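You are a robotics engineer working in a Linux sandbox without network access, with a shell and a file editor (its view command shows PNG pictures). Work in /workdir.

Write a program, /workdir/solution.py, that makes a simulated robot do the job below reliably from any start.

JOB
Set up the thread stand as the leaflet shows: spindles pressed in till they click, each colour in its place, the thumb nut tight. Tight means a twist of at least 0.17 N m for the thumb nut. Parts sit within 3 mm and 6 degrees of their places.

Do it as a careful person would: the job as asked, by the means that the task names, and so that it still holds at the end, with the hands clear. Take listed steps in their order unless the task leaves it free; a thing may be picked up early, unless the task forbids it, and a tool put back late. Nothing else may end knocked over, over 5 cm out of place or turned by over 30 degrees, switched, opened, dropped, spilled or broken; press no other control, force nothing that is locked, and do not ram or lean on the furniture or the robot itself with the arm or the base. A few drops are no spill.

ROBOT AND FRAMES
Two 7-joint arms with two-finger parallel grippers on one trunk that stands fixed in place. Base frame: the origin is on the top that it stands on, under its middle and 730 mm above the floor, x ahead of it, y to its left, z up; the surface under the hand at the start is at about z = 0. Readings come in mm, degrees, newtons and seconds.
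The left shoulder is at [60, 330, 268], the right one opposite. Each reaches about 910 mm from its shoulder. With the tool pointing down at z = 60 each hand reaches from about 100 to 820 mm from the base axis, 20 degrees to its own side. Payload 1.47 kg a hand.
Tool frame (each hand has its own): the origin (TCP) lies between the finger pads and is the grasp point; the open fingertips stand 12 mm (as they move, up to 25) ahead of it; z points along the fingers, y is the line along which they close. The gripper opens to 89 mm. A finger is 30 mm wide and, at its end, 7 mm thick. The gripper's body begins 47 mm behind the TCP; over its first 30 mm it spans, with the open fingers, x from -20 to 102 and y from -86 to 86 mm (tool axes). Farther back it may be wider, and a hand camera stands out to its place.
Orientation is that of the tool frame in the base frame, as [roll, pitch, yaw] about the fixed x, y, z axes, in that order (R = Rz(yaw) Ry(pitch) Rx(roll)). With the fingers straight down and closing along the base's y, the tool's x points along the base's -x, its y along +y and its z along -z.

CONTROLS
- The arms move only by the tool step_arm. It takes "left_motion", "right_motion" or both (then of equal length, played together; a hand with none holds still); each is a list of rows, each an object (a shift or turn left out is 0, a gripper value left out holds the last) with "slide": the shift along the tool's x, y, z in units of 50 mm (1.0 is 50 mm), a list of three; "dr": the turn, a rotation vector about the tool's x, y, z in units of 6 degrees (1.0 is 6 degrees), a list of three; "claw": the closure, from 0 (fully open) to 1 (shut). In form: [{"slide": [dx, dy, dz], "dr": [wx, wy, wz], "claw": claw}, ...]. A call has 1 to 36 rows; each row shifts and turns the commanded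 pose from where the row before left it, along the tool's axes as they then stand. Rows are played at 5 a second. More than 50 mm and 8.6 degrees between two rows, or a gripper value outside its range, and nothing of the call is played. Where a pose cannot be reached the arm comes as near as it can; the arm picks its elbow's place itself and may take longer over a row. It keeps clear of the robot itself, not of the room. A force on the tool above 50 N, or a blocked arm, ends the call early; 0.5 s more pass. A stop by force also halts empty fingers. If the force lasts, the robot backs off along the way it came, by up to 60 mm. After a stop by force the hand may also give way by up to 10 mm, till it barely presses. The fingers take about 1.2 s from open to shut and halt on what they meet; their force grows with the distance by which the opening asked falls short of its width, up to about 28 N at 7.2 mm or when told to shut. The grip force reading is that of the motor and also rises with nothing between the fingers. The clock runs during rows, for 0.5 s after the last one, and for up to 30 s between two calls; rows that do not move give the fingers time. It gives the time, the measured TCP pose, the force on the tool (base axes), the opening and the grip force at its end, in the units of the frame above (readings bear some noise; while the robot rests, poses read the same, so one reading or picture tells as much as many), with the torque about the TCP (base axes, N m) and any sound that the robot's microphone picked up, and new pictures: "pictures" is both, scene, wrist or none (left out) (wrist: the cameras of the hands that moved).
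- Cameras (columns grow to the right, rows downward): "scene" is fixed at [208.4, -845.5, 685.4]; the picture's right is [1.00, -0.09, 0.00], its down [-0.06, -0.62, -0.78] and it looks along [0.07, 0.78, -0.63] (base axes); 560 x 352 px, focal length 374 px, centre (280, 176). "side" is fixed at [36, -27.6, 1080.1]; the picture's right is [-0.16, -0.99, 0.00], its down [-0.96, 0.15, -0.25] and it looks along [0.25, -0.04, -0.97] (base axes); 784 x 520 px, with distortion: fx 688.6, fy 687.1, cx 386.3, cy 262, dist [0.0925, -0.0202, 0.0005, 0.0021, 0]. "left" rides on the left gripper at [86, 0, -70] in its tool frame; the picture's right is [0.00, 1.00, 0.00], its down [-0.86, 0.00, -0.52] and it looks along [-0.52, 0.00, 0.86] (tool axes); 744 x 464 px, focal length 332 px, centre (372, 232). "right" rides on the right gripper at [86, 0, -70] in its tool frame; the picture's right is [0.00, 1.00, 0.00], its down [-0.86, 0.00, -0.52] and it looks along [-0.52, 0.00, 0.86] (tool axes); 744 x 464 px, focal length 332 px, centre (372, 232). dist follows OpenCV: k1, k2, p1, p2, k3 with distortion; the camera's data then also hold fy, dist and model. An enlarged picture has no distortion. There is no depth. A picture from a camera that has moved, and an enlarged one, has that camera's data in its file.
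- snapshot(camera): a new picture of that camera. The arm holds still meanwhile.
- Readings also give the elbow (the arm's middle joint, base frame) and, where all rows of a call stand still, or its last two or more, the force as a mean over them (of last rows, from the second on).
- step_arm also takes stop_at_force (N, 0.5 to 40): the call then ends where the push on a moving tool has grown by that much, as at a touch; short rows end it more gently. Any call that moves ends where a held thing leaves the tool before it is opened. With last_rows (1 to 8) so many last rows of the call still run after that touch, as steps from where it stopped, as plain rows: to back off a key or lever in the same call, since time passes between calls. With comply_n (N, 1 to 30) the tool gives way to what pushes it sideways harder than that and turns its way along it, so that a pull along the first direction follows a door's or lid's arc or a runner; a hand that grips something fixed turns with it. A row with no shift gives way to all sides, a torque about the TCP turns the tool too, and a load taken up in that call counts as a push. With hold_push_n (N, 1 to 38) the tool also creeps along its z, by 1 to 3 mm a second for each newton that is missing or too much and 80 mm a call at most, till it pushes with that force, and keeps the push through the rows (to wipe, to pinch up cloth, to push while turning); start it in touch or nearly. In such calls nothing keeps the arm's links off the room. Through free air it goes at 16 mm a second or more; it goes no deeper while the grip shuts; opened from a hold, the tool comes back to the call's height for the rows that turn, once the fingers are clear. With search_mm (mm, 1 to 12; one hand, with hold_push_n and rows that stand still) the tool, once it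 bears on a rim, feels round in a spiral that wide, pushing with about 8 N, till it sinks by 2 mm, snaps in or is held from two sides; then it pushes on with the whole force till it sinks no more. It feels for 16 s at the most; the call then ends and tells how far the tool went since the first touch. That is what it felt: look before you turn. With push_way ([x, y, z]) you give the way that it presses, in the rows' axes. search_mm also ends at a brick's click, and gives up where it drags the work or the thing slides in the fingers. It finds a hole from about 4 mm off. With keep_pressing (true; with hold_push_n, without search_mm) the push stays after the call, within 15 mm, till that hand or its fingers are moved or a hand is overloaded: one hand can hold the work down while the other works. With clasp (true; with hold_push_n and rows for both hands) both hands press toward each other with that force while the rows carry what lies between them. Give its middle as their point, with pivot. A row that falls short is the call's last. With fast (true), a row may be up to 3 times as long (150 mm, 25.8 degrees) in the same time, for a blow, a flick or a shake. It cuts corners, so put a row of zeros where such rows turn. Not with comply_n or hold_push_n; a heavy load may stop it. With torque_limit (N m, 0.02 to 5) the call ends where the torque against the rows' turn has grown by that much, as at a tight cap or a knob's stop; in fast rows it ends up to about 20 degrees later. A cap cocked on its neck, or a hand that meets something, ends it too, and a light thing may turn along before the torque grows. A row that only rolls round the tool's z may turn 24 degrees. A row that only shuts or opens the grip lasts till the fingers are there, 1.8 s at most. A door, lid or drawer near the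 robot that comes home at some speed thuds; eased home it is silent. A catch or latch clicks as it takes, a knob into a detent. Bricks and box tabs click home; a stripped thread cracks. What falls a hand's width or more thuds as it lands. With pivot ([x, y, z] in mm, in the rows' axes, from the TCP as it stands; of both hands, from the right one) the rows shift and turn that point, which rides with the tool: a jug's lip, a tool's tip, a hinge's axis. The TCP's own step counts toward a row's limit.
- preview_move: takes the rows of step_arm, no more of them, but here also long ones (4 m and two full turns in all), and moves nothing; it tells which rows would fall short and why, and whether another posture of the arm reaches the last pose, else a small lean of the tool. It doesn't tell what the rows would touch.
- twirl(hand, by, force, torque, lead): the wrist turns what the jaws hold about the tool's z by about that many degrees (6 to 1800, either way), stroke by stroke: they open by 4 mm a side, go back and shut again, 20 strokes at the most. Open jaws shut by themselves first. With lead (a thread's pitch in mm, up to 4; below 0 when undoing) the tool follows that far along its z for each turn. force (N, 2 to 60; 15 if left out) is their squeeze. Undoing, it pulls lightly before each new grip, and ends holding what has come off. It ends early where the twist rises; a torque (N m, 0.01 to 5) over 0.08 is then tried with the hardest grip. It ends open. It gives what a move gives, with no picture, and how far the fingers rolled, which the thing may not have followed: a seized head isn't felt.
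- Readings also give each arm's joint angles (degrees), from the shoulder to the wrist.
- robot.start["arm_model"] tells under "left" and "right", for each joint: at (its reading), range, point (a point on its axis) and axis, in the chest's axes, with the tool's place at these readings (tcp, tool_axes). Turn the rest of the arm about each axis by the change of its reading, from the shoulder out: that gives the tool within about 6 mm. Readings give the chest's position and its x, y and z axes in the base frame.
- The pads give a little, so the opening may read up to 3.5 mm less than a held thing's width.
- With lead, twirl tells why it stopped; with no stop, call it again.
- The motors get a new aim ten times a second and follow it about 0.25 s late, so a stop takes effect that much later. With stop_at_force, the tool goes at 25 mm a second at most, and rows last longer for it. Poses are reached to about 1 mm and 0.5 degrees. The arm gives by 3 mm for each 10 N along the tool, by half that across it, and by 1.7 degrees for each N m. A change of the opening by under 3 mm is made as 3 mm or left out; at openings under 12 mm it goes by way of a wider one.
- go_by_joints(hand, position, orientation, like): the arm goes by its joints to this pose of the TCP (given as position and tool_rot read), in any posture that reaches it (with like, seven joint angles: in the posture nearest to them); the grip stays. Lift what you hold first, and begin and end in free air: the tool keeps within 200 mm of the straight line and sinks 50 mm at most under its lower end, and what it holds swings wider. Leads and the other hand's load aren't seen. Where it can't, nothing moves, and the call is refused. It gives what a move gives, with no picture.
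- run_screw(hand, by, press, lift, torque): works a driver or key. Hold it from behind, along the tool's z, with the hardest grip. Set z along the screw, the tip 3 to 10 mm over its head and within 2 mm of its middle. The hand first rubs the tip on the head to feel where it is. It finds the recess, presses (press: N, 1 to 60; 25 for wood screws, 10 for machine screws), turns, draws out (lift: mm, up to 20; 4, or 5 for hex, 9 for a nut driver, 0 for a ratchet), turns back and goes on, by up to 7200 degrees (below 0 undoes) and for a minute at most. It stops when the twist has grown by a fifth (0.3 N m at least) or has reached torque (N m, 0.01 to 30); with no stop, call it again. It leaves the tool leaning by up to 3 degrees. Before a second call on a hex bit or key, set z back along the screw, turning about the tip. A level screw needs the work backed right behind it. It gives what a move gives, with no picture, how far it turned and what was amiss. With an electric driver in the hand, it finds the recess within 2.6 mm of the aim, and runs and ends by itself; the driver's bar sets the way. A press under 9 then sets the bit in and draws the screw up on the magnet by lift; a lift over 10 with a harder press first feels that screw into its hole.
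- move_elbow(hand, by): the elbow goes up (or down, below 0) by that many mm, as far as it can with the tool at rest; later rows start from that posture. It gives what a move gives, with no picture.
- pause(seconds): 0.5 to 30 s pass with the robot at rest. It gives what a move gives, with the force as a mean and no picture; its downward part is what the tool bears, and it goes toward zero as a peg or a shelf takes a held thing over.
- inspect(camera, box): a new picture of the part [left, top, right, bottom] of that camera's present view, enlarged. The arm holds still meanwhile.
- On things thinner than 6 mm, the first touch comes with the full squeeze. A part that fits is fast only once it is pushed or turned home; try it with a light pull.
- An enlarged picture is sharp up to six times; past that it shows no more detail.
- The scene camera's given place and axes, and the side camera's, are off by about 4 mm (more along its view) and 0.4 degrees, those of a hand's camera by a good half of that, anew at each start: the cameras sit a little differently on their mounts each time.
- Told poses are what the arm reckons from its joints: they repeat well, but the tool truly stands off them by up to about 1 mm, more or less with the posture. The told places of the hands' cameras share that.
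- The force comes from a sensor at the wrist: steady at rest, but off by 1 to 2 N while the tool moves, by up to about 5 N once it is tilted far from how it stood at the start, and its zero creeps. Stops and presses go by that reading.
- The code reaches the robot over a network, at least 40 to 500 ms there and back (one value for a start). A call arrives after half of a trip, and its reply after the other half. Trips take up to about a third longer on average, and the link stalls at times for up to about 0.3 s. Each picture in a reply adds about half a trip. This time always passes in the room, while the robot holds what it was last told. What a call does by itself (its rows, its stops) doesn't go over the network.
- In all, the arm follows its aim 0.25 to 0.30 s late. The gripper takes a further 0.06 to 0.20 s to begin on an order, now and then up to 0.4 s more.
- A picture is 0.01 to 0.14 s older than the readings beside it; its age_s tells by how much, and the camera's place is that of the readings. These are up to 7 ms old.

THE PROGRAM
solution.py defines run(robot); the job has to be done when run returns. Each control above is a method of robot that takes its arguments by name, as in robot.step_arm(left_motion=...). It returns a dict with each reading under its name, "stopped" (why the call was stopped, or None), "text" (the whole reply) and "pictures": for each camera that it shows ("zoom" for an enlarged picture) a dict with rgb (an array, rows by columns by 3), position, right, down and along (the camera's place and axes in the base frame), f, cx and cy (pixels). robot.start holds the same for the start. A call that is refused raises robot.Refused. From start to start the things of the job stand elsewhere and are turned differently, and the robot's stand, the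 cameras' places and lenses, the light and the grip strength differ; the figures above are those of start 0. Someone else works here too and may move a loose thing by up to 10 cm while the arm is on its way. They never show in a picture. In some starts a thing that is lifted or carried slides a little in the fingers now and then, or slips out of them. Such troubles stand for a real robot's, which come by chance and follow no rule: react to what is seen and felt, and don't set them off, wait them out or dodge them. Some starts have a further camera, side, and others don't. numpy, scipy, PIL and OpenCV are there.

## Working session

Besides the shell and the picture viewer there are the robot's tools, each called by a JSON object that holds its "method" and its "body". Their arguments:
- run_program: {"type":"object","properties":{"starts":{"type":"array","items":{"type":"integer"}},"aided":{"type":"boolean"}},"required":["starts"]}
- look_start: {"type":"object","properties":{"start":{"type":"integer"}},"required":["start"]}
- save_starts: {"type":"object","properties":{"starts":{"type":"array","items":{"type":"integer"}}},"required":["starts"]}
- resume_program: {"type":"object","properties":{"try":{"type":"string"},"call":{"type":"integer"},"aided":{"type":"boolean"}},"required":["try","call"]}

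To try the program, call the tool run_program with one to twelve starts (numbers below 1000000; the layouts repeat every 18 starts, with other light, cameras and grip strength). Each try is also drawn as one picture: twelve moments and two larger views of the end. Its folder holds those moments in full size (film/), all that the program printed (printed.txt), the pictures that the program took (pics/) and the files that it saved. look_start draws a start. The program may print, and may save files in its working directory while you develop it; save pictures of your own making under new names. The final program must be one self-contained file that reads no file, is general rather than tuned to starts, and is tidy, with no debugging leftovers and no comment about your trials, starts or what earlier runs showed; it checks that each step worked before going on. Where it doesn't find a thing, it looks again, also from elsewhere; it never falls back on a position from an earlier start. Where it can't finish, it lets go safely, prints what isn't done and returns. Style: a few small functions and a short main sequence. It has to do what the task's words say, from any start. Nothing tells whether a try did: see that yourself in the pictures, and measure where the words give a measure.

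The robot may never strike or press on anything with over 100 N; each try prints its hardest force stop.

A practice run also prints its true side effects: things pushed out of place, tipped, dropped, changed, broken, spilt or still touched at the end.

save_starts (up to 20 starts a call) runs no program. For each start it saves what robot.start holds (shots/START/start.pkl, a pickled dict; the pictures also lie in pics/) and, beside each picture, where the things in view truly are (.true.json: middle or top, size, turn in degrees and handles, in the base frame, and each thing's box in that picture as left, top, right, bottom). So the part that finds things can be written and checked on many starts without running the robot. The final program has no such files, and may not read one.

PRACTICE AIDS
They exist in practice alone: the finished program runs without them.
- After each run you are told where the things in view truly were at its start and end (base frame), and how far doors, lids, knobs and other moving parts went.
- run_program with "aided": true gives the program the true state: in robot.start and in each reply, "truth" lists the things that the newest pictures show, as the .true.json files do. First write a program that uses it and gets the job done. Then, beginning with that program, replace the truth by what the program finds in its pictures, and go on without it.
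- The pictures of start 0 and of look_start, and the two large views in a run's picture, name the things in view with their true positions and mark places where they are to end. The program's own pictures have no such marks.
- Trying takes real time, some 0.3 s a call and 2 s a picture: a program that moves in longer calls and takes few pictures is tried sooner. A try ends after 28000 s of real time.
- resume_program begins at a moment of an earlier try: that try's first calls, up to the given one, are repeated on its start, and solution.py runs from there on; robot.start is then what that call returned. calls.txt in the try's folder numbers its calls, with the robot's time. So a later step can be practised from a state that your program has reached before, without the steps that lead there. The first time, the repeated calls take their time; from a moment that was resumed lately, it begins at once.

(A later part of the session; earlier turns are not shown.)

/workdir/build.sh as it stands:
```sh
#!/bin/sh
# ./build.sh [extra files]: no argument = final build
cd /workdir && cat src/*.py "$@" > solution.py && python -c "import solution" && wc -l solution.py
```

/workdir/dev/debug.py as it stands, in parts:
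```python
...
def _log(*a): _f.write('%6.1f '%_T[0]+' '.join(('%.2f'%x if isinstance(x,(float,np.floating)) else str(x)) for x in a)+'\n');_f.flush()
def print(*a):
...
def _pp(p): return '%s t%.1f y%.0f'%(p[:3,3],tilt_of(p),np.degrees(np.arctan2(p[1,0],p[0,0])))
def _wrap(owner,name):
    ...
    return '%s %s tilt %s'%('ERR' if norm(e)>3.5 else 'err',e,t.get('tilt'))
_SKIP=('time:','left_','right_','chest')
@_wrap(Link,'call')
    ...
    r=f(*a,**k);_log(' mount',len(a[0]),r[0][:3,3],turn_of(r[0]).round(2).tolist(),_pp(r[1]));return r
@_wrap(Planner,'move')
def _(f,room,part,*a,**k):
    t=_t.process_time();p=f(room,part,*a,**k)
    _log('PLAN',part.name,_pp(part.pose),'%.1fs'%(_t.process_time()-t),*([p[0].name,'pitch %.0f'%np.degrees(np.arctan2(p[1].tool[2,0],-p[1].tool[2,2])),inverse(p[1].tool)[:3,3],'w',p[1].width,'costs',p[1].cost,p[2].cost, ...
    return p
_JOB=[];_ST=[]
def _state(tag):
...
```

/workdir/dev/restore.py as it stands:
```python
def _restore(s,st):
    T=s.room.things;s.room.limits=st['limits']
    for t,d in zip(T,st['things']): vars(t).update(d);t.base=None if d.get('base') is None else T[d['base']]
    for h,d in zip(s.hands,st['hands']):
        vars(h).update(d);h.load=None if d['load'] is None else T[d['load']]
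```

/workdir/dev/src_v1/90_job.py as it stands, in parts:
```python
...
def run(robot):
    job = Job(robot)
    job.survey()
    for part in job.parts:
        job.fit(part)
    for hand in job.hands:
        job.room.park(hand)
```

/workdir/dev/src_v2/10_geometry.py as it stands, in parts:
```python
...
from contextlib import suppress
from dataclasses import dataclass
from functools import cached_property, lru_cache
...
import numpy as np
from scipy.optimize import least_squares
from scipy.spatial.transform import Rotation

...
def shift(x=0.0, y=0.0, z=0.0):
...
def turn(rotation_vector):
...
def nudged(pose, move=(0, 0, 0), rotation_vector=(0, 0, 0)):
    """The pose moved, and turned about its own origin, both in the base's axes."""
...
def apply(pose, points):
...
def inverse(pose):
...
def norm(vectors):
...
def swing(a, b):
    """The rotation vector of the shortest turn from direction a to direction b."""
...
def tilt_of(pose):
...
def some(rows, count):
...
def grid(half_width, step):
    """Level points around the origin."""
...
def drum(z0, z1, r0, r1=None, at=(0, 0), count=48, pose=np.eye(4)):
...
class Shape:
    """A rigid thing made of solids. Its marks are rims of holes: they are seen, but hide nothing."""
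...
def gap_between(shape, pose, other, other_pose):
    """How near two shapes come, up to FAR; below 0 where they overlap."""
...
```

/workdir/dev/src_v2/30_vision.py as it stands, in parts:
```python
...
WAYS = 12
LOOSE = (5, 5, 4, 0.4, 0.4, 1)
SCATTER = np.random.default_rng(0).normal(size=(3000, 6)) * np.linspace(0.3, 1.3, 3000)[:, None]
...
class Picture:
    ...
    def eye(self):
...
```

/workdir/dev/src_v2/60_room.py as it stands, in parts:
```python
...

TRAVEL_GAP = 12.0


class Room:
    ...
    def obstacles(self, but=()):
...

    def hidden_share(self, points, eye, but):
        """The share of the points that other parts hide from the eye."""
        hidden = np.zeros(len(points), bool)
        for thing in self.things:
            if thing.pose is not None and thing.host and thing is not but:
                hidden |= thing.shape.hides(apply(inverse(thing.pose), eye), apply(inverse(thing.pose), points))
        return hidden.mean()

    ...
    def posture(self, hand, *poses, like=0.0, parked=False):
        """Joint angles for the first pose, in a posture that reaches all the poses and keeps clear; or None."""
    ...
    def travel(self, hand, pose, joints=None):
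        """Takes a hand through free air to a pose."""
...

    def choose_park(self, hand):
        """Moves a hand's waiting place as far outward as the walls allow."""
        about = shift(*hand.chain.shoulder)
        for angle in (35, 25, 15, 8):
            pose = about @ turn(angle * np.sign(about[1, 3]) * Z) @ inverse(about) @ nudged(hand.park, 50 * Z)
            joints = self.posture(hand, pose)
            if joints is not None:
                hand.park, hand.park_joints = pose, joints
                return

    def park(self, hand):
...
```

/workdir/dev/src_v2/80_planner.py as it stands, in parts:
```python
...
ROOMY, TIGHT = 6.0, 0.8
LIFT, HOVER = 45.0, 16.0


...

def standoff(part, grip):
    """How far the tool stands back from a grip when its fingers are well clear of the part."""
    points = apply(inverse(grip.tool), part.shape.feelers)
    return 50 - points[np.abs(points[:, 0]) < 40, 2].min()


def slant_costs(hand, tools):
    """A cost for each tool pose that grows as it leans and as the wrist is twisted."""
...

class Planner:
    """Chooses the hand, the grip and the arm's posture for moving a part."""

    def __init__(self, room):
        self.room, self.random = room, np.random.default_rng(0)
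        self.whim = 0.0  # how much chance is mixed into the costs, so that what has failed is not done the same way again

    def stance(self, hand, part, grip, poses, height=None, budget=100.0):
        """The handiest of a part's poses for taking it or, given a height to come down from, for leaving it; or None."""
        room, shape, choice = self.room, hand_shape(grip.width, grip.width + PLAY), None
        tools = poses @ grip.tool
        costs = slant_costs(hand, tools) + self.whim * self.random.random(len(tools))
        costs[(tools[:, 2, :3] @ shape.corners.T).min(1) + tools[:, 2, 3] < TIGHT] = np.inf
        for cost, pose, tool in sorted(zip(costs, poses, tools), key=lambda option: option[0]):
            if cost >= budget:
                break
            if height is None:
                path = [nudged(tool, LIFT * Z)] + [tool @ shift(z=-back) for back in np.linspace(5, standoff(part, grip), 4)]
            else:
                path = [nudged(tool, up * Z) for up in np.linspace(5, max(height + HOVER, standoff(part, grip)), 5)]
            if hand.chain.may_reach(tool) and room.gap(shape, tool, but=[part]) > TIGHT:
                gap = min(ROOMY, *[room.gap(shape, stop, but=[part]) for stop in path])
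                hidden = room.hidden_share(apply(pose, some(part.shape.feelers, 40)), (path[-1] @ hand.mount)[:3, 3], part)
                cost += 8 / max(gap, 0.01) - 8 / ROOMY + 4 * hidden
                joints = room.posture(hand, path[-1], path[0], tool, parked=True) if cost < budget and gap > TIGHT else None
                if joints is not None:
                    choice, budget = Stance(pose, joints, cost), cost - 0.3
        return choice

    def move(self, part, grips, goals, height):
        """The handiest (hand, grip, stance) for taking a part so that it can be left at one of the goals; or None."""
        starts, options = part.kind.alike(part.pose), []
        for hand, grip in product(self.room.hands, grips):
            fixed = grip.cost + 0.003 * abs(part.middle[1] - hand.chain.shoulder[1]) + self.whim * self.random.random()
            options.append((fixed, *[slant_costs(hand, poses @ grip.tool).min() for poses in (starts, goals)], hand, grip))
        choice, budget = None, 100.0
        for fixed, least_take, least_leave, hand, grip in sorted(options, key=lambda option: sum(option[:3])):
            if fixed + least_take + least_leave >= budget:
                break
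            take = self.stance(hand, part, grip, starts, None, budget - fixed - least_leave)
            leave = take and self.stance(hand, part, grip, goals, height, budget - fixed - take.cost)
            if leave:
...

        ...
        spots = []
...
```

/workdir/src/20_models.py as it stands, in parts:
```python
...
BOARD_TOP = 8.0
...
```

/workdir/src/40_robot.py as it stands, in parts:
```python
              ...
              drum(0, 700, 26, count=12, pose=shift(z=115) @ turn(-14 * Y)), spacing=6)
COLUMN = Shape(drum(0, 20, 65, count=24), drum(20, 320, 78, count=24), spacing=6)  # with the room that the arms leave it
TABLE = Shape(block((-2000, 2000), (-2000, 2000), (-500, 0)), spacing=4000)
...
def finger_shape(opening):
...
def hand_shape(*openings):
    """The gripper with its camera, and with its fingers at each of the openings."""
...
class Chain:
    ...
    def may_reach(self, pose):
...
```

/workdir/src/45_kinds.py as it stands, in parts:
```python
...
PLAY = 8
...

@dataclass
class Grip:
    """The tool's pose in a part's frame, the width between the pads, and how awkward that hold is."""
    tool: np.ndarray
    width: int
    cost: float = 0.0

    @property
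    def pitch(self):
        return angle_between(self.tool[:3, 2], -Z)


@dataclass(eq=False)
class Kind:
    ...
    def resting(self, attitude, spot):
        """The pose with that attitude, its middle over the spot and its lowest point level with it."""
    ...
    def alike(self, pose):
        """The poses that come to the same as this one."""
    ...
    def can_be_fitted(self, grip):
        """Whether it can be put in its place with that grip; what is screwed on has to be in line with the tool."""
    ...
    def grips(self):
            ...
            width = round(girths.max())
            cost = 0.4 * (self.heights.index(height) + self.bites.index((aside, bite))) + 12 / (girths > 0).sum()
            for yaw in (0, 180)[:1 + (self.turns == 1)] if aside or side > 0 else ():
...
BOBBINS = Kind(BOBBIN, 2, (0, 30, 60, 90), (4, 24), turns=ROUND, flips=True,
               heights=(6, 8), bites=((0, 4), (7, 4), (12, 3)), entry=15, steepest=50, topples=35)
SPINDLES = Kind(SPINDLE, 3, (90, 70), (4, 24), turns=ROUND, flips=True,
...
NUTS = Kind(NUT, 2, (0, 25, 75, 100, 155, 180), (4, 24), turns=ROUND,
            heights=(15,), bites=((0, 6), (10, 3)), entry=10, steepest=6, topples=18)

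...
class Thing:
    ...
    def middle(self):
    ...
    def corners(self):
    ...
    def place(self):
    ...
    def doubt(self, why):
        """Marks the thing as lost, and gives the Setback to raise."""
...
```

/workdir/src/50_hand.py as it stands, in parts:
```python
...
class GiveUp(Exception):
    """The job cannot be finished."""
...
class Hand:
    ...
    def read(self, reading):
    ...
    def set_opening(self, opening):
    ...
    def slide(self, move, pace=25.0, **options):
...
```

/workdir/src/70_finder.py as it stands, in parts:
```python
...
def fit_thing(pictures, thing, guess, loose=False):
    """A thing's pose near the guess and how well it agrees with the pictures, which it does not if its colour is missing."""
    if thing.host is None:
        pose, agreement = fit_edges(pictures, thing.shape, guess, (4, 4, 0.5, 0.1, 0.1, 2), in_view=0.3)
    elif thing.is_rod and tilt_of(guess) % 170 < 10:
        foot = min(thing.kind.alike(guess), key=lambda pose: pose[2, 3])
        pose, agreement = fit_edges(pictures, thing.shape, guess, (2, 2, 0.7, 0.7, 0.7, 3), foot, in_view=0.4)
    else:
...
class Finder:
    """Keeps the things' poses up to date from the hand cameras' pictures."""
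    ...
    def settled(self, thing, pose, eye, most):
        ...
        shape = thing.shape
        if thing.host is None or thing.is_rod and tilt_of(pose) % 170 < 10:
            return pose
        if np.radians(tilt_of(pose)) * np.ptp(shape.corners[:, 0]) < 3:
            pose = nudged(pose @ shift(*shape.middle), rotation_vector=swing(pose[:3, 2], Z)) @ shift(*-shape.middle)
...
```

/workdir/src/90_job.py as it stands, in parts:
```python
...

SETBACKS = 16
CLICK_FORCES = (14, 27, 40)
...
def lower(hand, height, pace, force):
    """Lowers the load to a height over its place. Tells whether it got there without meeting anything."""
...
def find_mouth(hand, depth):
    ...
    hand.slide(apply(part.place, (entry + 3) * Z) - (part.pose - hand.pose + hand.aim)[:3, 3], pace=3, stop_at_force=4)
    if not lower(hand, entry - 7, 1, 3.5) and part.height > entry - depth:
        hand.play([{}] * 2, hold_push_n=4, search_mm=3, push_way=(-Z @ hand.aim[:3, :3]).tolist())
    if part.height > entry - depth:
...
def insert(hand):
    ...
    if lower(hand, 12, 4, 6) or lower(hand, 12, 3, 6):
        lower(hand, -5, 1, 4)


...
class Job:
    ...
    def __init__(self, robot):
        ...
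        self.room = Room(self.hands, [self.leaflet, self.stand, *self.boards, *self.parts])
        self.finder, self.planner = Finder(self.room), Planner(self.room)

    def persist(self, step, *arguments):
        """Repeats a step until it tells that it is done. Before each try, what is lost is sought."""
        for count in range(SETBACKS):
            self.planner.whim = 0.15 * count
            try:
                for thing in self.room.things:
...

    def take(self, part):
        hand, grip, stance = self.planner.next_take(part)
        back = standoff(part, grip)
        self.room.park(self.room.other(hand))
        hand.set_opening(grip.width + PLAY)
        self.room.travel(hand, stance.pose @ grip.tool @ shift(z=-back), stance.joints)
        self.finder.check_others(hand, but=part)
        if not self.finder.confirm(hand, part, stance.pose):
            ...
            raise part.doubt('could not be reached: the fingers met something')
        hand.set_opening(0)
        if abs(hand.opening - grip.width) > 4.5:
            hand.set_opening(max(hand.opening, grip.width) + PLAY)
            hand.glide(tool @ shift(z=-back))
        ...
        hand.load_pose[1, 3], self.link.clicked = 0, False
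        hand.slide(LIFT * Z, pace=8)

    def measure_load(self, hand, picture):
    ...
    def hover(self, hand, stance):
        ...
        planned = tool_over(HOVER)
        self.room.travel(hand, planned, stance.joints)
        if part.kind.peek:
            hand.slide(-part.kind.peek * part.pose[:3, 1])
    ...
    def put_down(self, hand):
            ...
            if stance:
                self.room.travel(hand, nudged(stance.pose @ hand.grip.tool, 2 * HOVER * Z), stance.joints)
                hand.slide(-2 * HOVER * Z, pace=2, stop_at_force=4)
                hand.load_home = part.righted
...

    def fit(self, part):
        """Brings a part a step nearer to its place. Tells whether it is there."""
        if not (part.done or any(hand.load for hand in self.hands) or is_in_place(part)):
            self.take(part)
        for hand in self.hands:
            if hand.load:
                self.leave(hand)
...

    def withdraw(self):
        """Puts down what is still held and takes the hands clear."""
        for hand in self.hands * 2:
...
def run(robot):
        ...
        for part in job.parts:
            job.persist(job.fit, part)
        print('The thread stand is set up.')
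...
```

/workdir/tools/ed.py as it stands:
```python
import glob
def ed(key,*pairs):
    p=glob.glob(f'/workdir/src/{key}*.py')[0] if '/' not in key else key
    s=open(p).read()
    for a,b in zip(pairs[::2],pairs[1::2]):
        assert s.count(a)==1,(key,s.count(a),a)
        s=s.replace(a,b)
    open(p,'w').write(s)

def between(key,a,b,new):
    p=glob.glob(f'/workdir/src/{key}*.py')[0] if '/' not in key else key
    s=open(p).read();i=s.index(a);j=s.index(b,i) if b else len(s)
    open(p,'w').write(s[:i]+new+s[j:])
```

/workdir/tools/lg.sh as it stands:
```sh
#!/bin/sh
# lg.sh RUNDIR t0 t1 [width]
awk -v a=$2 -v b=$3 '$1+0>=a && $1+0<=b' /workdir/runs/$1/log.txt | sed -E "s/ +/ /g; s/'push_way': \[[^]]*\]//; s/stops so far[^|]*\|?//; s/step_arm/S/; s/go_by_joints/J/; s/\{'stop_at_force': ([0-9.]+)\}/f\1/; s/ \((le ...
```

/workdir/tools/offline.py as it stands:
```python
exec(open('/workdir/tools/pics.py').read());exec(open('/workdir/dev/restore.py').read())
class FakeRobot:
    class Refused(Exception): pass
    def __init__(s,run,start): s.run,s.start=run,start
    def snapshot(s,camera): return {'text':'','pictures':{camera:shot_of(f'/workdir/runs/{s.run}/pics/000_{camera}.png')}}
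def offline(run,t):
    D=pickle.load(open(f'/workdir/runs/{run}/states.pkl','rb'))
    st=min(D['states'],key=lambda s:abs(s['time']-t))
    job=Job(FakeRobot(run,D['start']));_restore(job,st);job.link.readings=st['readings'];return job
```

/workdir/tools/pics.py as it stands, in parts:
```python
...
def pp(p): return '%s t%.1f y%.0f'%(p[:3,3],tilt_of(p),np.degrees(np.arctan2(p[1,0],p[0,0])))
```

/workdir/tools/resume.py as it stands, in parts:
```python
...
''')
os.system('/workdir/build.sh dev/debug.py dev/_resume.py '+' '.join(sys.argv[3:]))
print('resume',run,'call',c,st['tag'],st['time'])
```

View /tmp/t.png

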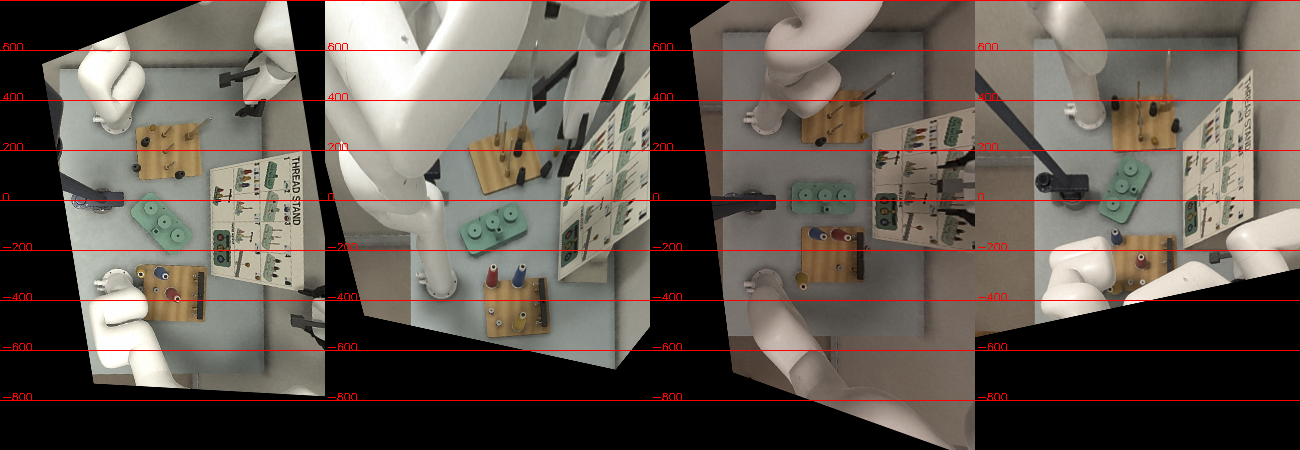

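```bash
cd /workdir && python - <<'EOF'
import sys;sys.path.insert(0,'/workdir/tools')
from ed import *
between('40',"COLUMN = Shape","TABLE =","""# An arm's column, with the space that the robot keeps free around it.
COLUMN = Shape(drum(0, 16, 65), drum(16, 25, 48), drum(25, 36, 71, 82), drum(36, 320, 82), spacing=6)
""")
ed('30',"LOOSE = (5, 5, 4, 0.4, 0.4, 1)","LOOSE = (5, 5, 4, 0.4, 0.4, 2)")
ed('70',"guess, (4, 4, 0.5, 0.1, 0.1, 2), in_view=0.3)","guess, LOOSE if loose else (4, 4, 1, 0.1, 0.1, 2), in_view=0.3)",
"""        if thing.host is None or thing.is_rod and tilt_of(pose) % 170 < 10:
            return pose
""","""        if thing.host is None:
            return nudged(pose, (eye - pose[:3, 3]) * pose[2, 3] / (pose[2, 3] - eye[2]), swing(pose[:3, 2], Z))
        if thing.is_rod and tilt_of(pose) % 170 < 10:
            return pose
""")
ed('45',"heights=(6, 8), bites=((0, 4), (7, 4), (12, 3)), entry=15","heights=(9.5, 7, 5), bites=((0, 4), (7, 2.5), (12, 2.5)), entry=15",
"+ 12 / (girths > 0).sum()","+ 9 / (girths > 0).sum()",
"heights=(15,), bites=((0, 6), (10, 3))","heights=(15,), bites=((0, 6), (6, 3), (11, 3))")
ed('60',"""    def hidden_share(""","""    def is_clear(self, shape, pose, gap, but=()):
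        near_first = sorted(self.fixtures + self.obstacles(but), key=lambda other: norm((other[1] - pose)[:2, 3]))
        return all(gap_between(shape, pose, *other) > gap for other in near_first)

    def hidden_share(""",
"""    def choose_park(self""","""    def lift(self, hand):
        \"\"\"Lifts a load that has just been gripped: straight up where there is room, else back along the fingers.\"\"\"
        stops = [nudged(hand.aim, up * Z) for up in np.linspace(LIFT, 5, 5)]
        roomy = all(self.is_clear(hand_shape(round(hand.opening)), stop, 0) for stop in stops)
        upright = roomy and self.posture(hand, *stops, like=hand.joints[2]) is not None
        hand.slide(LIFT * (Z if upright else -hand.aim[:3, 2]), pace=8)

    def choose_park(self""","TRAVEL_GAP = 12.0\n","TRAVEL_GAP = 12.0\nLIFT = 45.0\n")
ed('80',"LIFT, HOVER = 45.0, 16.0\n","HOVER = 16.0\nREPEAT_COSTS = np.array([0, 1, 6, np.inf])\n")
between('80',"@dataclass\nclass Stance","def standoff",'''@dataclass
class Stance:
    """A way to take or leave a part: the part's pose, the tool's path to it, the joints at its outer end, and a cost."""
    part: Thing
    hand: Hand
    grip: Grip
    pose: np.ndarray
    path: list
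    joints: np.ndarray
    cost: float


''')
between('80',"class Planner:",None,'''class Planner:
    """Chooses the hand, the grip and the arm's posture for the moves that bring one part to its place."""

    def __init__(self, room, wanted):
        self.room, self.wanted = room, wanted
        self.tried = []

    def repeat_costs(self, hand, tools):
        """A cost for each tool pose that grows with how often one like it has been tried."""
        counts = np.zeros(len(tools), int)
        for stance in self.tried:
            change = tools - stance.pose @ stance.grip.tool
            counts += (stance.hand is hand) & (norm(change[:, :3, 3]) < 15) & (norm(change[:, :3, :3]).max(1) < 0.3)
        return REPEAT_COSTS[np.minimum(counts, 3)]

    def stance(self, hand, part, grip, poses, height=None, budget=100.0, but=()):
        """The handiest of a part's poses for taking it or, given a height to come down from, for leaving it; or None."""
        room, shape, but, choice = self.room, hand_shape(grip.width, grip.width + PLAY), [part, *but], None
        tools = poses @ grip.tool
        costs = slant_costs(hand, tools) + self.repeat_costs(hand, tools)
        costs[(tools[:, 2, :3] @ shape.corners.T).min(1) + tools[:, 2, 3] < TIGHT] = np.inf
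        costs[norm((tools[:, :3, 3] - room.other(hand).chain.shoulder)[:, :2]) < 200] = np.inf
        for cost, pose, tool in sorted(zip(costs, poses, tools), key=lambda option: option[0]):
            if cost >= budget:
                break
            if not (hand.chain.may_reach(tool) and room.is_clear(shape, tool, TIGHT, but)):
                continue
            if height is None:
                path = [tool @ shift(z=-back) for back in np.linspace(standoff(part, grip), 5, 4)]
            else:
                path = [nudged(tool, up * Z) for up in np.linspace(max(height + HOVER, standoff(part, grip)), 5, 5)]
            gap = min(ROOMY, *[room.gap(shape, stop, but) for stop in path])
            hidden = room.hidden_share(apply(pose, some(part.shape.feelers, 40)), (path[0] @ hand.mount)[:3, 3], part)
            cost += 8 / max(gap, 0.01) - 8 / ROOMY + 4 * hidden
            joints = room.posture(hand, path[0], tool, parked=True) if cost < budget and gap > TIGHT else None
            if joints is not None:
                choice, budget = Stance(part, hand, grip, pose, path + [tool], joints, cost), cost - 0.3
        return choice

    def move(self, part, grips, goals, height, but):
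        """The handiest stance for taking a part so that it can be left at one of the goals; or None."""
        starts, options = part.kind.alike(part.pose), []
        for hand, grip in product(self.room.hands, grips):
            fixed = grip.cost + 0.003 * abs(part.middle[1] - hand.chain.shoulder[1])
            options.append((fixed, *[slant_costs(hand, poses @ grip.tool).min() for poses in (starts, goals)], hand, grip))
        choice, budget = None, 100.0
        for fixed, least_take, least_leave, hand, grip in sorted(options, key=lambda option: sum(option[:3])):
            if fixed + least_take + least_leave >= budget:
                break
            take = self.stance(hand, part, grip, starts, None, budget - fixed - least_leave, but)
            leave = take and self.stance(hand, part, grip, goals, height, budget - fixed - take.cost, but)
            if leave:
                choice, budget = replace(take, path=take.path + leave.path), fixed + take.cost + leave.cost - 0.5
        return choice

    def free_spots(self, part):
        """A few level, bare spots near a part that a hand pointing down can reach, out of the wanted part's way."""
        room, spots = self.room, []
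        radius = part.shape.corners[:, 0].max() if part.kind.topples else part.shape.radius
        ring = Shape(drum(1, 60, radius + 22, count=12), spacing=10)
        for spot in sorted(grid(660, 30), key=lambda spot: norm(spot - part.middle)):
            handy = min(norm((spot - hand.chain.shoulder)[:2]) for hand in room.hands) > 230
            inside = (spot[:2] > (120, room.limits[1] - 1090)).all() and (spot[:2] < room.limits - (150, 110)).all()
            aside = part is self.wanted or norm(spot - [self.wanted.middle, self.wanted.place[:3, 3]]).min() > 200
            if handy and inside and aside and len(spots) < 4 and all(norm(spot - other) > 80 for other in spots):
                floor = room.floor(ring.feelers + spot)
                if np.ptp(floor) == 0 and floor[0] <= BOARD_TOP and room.is_clear(ring, shift(*spot + floor[0] * Z), 0, [part]):
                    spots.append(spot + floor[0] * Z)
        return spots

    def rest_stops(self, part):
        """Sets of poses in which to put a part down for a better grip: standing if it can, else lying."""
        kind, spots = part.kind, self.free_spots(part)
        for tilts in ((0, kind.topples, -kind.topples), (90, -90))[not kind.topples:] if spots else ():
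            yield np.array([kind.resting(turn(yaw * Z) @ turn(tilt * Y), spot)
                            for spot, tilt, yaw in product(spots, tilts, range(0, 360, 30))])

    def any_move(self, part, but=()):
        """How to take a part so that it can go to its place, if it is the wanted one, or else to a rest stop; or None."""
        kind = part.kind
        fitting = [grip for grip in kind.grips if part is self.wanted and kind.can_be_fitted(grip)]
        take = self.move(part, fitting, kind.alike(part.place), kind.entry, but)
        for goals in () if take else self.rest_stops(part):
            take = take or self.move(part, kind.grips, goals, 0, but)
        return take

    def next_take(self, part, waiting=()):
        """How to take a part or, where others are in the way of that, one of those; or None."""
        loose = [thing for thing in self.room.things if thing.host and not thing.base and thing not in (part, *waiting)]
        take = self.any_move(part)
        ideal = None if take else self.any_move(part, but=loose)
        for other in loose if ideal else ():
            gripper = hand_shape(ideal.grip.width + PLAY)
            if not take and min(gap_between(gripper, stop, other.shape, other.pose) for stop in ideal.path) < ROOMY:
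                take = self.next_take(other, (part, *waiting))
        return take
''')
ed('10',"from dataclasses import dataclass","from dataclasses import dataclass, replace","from scipy.optimize import least_squares\n","")
ed('90',"""        self.finder, self.planner = Finder(self.room), Planner(self.room)""","""        self.finder, self.planner = Finder(self.room), None""",
"""        for count in range(SETBACKS):
            self.planner.whim = 0.15 * count
""","""        for _ in range(SETBACKS):
""",
"""    def take(self, part):
        hand, grip, stance = self.planner.next_take(part)
        back = standoff(part, grip)
        self.room.park(self.room.other(hand))
        hand.set_opening(grip.width + PLAY)
        self.room.travel(hand, stance.pose @ grip.tool @ shift(z=-back), stance.joints)
""","""    def approach(self, stance, tool):
        self.planner.tried.append(stance)
        self.room.park(self.room.other(stance.hand))
        self.room.travel(stance.hand, tool, stance.joints)

    def take(self, stance):
        part, hand, grip = stance.part, stance.hand, stance.grip
        back = standoff(part, grip)
        hand.set_opening(grip.width + PLAY)
        self.approach(stance, stance.path[0])
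""","""        hand.slide(LIFT * Z, pace=8)
""","""        self.room.lift(hand)
""","""        self.room.travel(hand, planned, stance.joints)
""","""        self.approach(stance, planned)
""","""                self.room.travel(hand, nudged(stance.pose @ hand.grip.tool, 2 * HOVER * Z), stance.joints)
""","""                self.approach(stance, nudged(stance.path[-1], 2 * HOVER * Z))
""","""        self.room.park(self.room.other(hand))
        stance = kind.can_be_fitted(grip) and self.planner.stance(hand, part, grip, kind.alike(part.place), kind.entry)
""","""        wanted = part is self.planner.wanted and kind.can_be_fitted(grip)
        stance = wanted and self.planner.stance(hand, part, grip, kind.alike(part.place), kind.entry)
""","""        self.room.park(self.room.other(hand))
        hand.set_opening(0)
        self.room.travel(hand, nudged(stance.pose @ press.tool, HOVER * Z), stance.joints)
""","""        hand.set_opening(0)
        self.approach(stance, nudged(stance.path[-1], HOVER * Z))
""","""            self.take(part)
""","""            stance = self.planner.next_take(part)
            if not stance:
                raise GiveUp(f'no hand can get at the {part.name}')
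            self.take(stance)
""","""    def fit(self, part):
""","""    def advance(self, part):
""","""    def withdraw(self):
""","""    def fit(self, part):
        self.planner = Planner(self.room, part)
        self.persist(self.advance, part)

    def withdraw(self):
""","job.persist(job.fit, part)","job.fit(part)",
"""    if not lower(hand, entry - 7, 1, 3.5) and part.height > entry - depth:
""","""    if not any(lower(hand, entry - 7, 1, force) or part.height < entry - depth for force in (3.5, 6, 6)):
""","""        lower(hand, -5, 1, 4)
""","""        fingertips = apply(hand.grip.tool, finger_shape(hand.grip.width).corners)[:, 2].min()
        lower(hand, max(6 - fingertips, -5), 1, 4)
""")
between('dev/debug.py',"@_wrap(Planner,'move')","_JOB=[]",'''@_wrap(Planner,'move')
def _(f,pl,part,grips,goals,height,but):
    t=_t.process_time();p=f(pl,part,grips,goals,height,but)
    if grips:_log('PLAN',part.name,'place' if height else 'rest','ideal' if but else '',_pp(part.pose),'%.1fs'%(_t.process_time()-t),*([p.hand.name,'pitch %.0f'%np.degrees(np.arctan2(p.grip.tool[2,0],-p.grip.tool[2,2])),inverse(p.grip.tool)[:3,3],'w',p.grip.width,'costs',p.grip.cost,p.cost,np.round(p.joints)] if p else ['NONE']))
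    return p
''')
ed('dev/debug.py',"_SKIP=('time:','left_','right_','chest')","_SKIP=('time:','left_','right_','chest','stops so far')")
EOF
cat > tools/plan.py <<'EOF'
exec(open('/workdir/tools/offline.py').read())
def sim(run,only=None):
    job=offline(run,0);print('==',run)
    for part in job.parts:
        pl=Planner(job.room,part)
        for n in range(6):
            t=time.time();s=pl.next_take(part)
            if not s: print(part.name,'IMPOSSIBLE',pp(part.pose),'%.0fs'%(time.time()-t),flush=True);break
            p,k=s.part,s.part.kind
            l=p is part and k.can_be_fitted(s.grip) and pl.stance(s.hand,p,s.grip,k.alike(p.place),k.entry)
            home=bool(l)
            for goals in () if l else pl.rest_stops(p): l=l or pl.stance(s.hand,p,s.grip,goals,0)
            if not home or n or s.cost+l.cost+s.grip.cost>5 or time.time()-t>10:
                print(part.name,':',p.name,s.hand.name,'pitch %.0f'%np.degrees(np.arctan2(s.grip.tool[2,0],-s.grip.tool[2,2])),inverse(s.grip.tool)[[0,2],3],'c %.1f %.1f %.1f'%(s.grip.cost,s.cost,l.cost),s.joints[[2,3]].round(),'HOME' if home else pp(l.pose),'%.0fs'%(time.time()-t),flush=True)
            if home: break
            p.pose=l.pose
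            if tilt_of(p.pose)<45: p.pose=p.righted
        part.pose,part.base,part.done=part.place,part.host,True
if __name__=='__main__':
    for r in sys.argv[1:]: sim(r)
EOF
export OMP_NUM_THREADS=1 OPENBLAS_NUM_THREADS=1; (timeout 550 python tools/plan.py 015_start43 > /tmp/a.txt 2>&1 &  timeout 550 python tools/plan.py 015_start45 015_start53 > /tmp/b.txt 2>&1; wait); cat /tmp/a.txt /tmp/b.txt
```

```text
== 015_start43
red bobbin : red bobbin right pitch 60 [-15.2  27.4] c 1.7 2.5 0.7 [ 55. 156.] [ 356.7 -210.     6. ] t35.0 y0 14s
red bobbin : red bobbin right pitch 0 [ 0.  30.6] c 1.3 0.0 0.4 [  0. 159.] HOME 1s
blue bobbin : red cone right pitch 0 [-10.   79.4] c 0.8 0.0 0.0 [  0. 171.] [ 180. -570.    0.] t0.0 y-60 9s
blue bobbin : blue bobbin right pitch 90 [-16.5  22.6] c 1.2 8.2 1.6 [-55. 143.] [ 357.1 -208.3    6. ] t35.0 y-30 3s
blue bobbin : blue bobbin right pitch 0 [ 0.  30.6] c 1.3 0.0 0.7 [  0. 159.] HOME 1s
middle cone holder : middle cone holder left pitch -30 [13.  39.3] c 0.5 0.8 1.4 [  0. 159.] HOME 11s
blue cone : blue cone right pitch -15 [15.5 74.2] c 0.3 0.4 0.7 [  0. 164.] HOME 11s
guide bar : guide bar right pitch 0 [-25.   26.3] c 9.0 0.4 0.4 [  0. 158.] HOME 0s
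thumb nut : thumb nut left pitch -30 [ 7.5 32.1] c 0.7 0.8 0.3 [  0. 160.] [302.8 208.4  10.5] t18.0 y-30 2s
thumb nut : thumb nut left pitch 0 [ 0.  34.1] c 0.7 0.0 0.1 [ 30. 167.] HOME 0s
== 015_start45
red bobbin : red cone right pitch -15 [15.5 74.2] c 0.3 0.4 0.1 [  0. 160.] [ 458.1 -360.     5.2] t12.0 y0 31s
red bobbin : yellow cone right pitch 0 [ 0.  76.3] c 0.3 0.0 0.0 [  0. 170.] [ 180. -570.    0.] t0.0 y-60 23s
red bobbin : red bobbin right pitch -45 [13.7 29.3] c 1.9 3.2 1.5 [  0. 157.] HOME 5s
guide bar : guide bar right pitch 0 [-25.   26.3] c 9.0 0.5 0.3 [  0. 155.] HOME 0s
== 015_start53
red cone : red cone right pitch 15 [-15.5  74.2] c 0.3 0.9 0.7 [  0. 171.] HOME 10s
guide bar : guide bar right pitch 0 [-25.   26.3] c 9.0 0.6 0.3 [  0. 158.] HOME 0s
thumb nut : thumb nut left pitch -30 [ 1.5 35.1] c 1.3 1.5 0.3 [  0. 170.] [302.8 208.4  10.5] t18.0 y-30 1s
thumb nut : thumb nut left pitch 0 [ 0.  34.1] c 0.7 0.0 0.1 [  0. 167.] HOME 0s
```

```bash
cd /workdir && python - <<'EOF'
import sys;sys.path.insert(0,'/workdir/tools')
from ed import *
ed('90',"""                raise GiveUp(f'no hand can get at the {part.name}')
""","""                self.planner.tried.clear()
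                raise part.doubt('is out of reach')
""","SETBACKS = 16","SETBACKS = 20")
EOF
./build.sh dev/debug.py
```

```text
1769 solution.py
```

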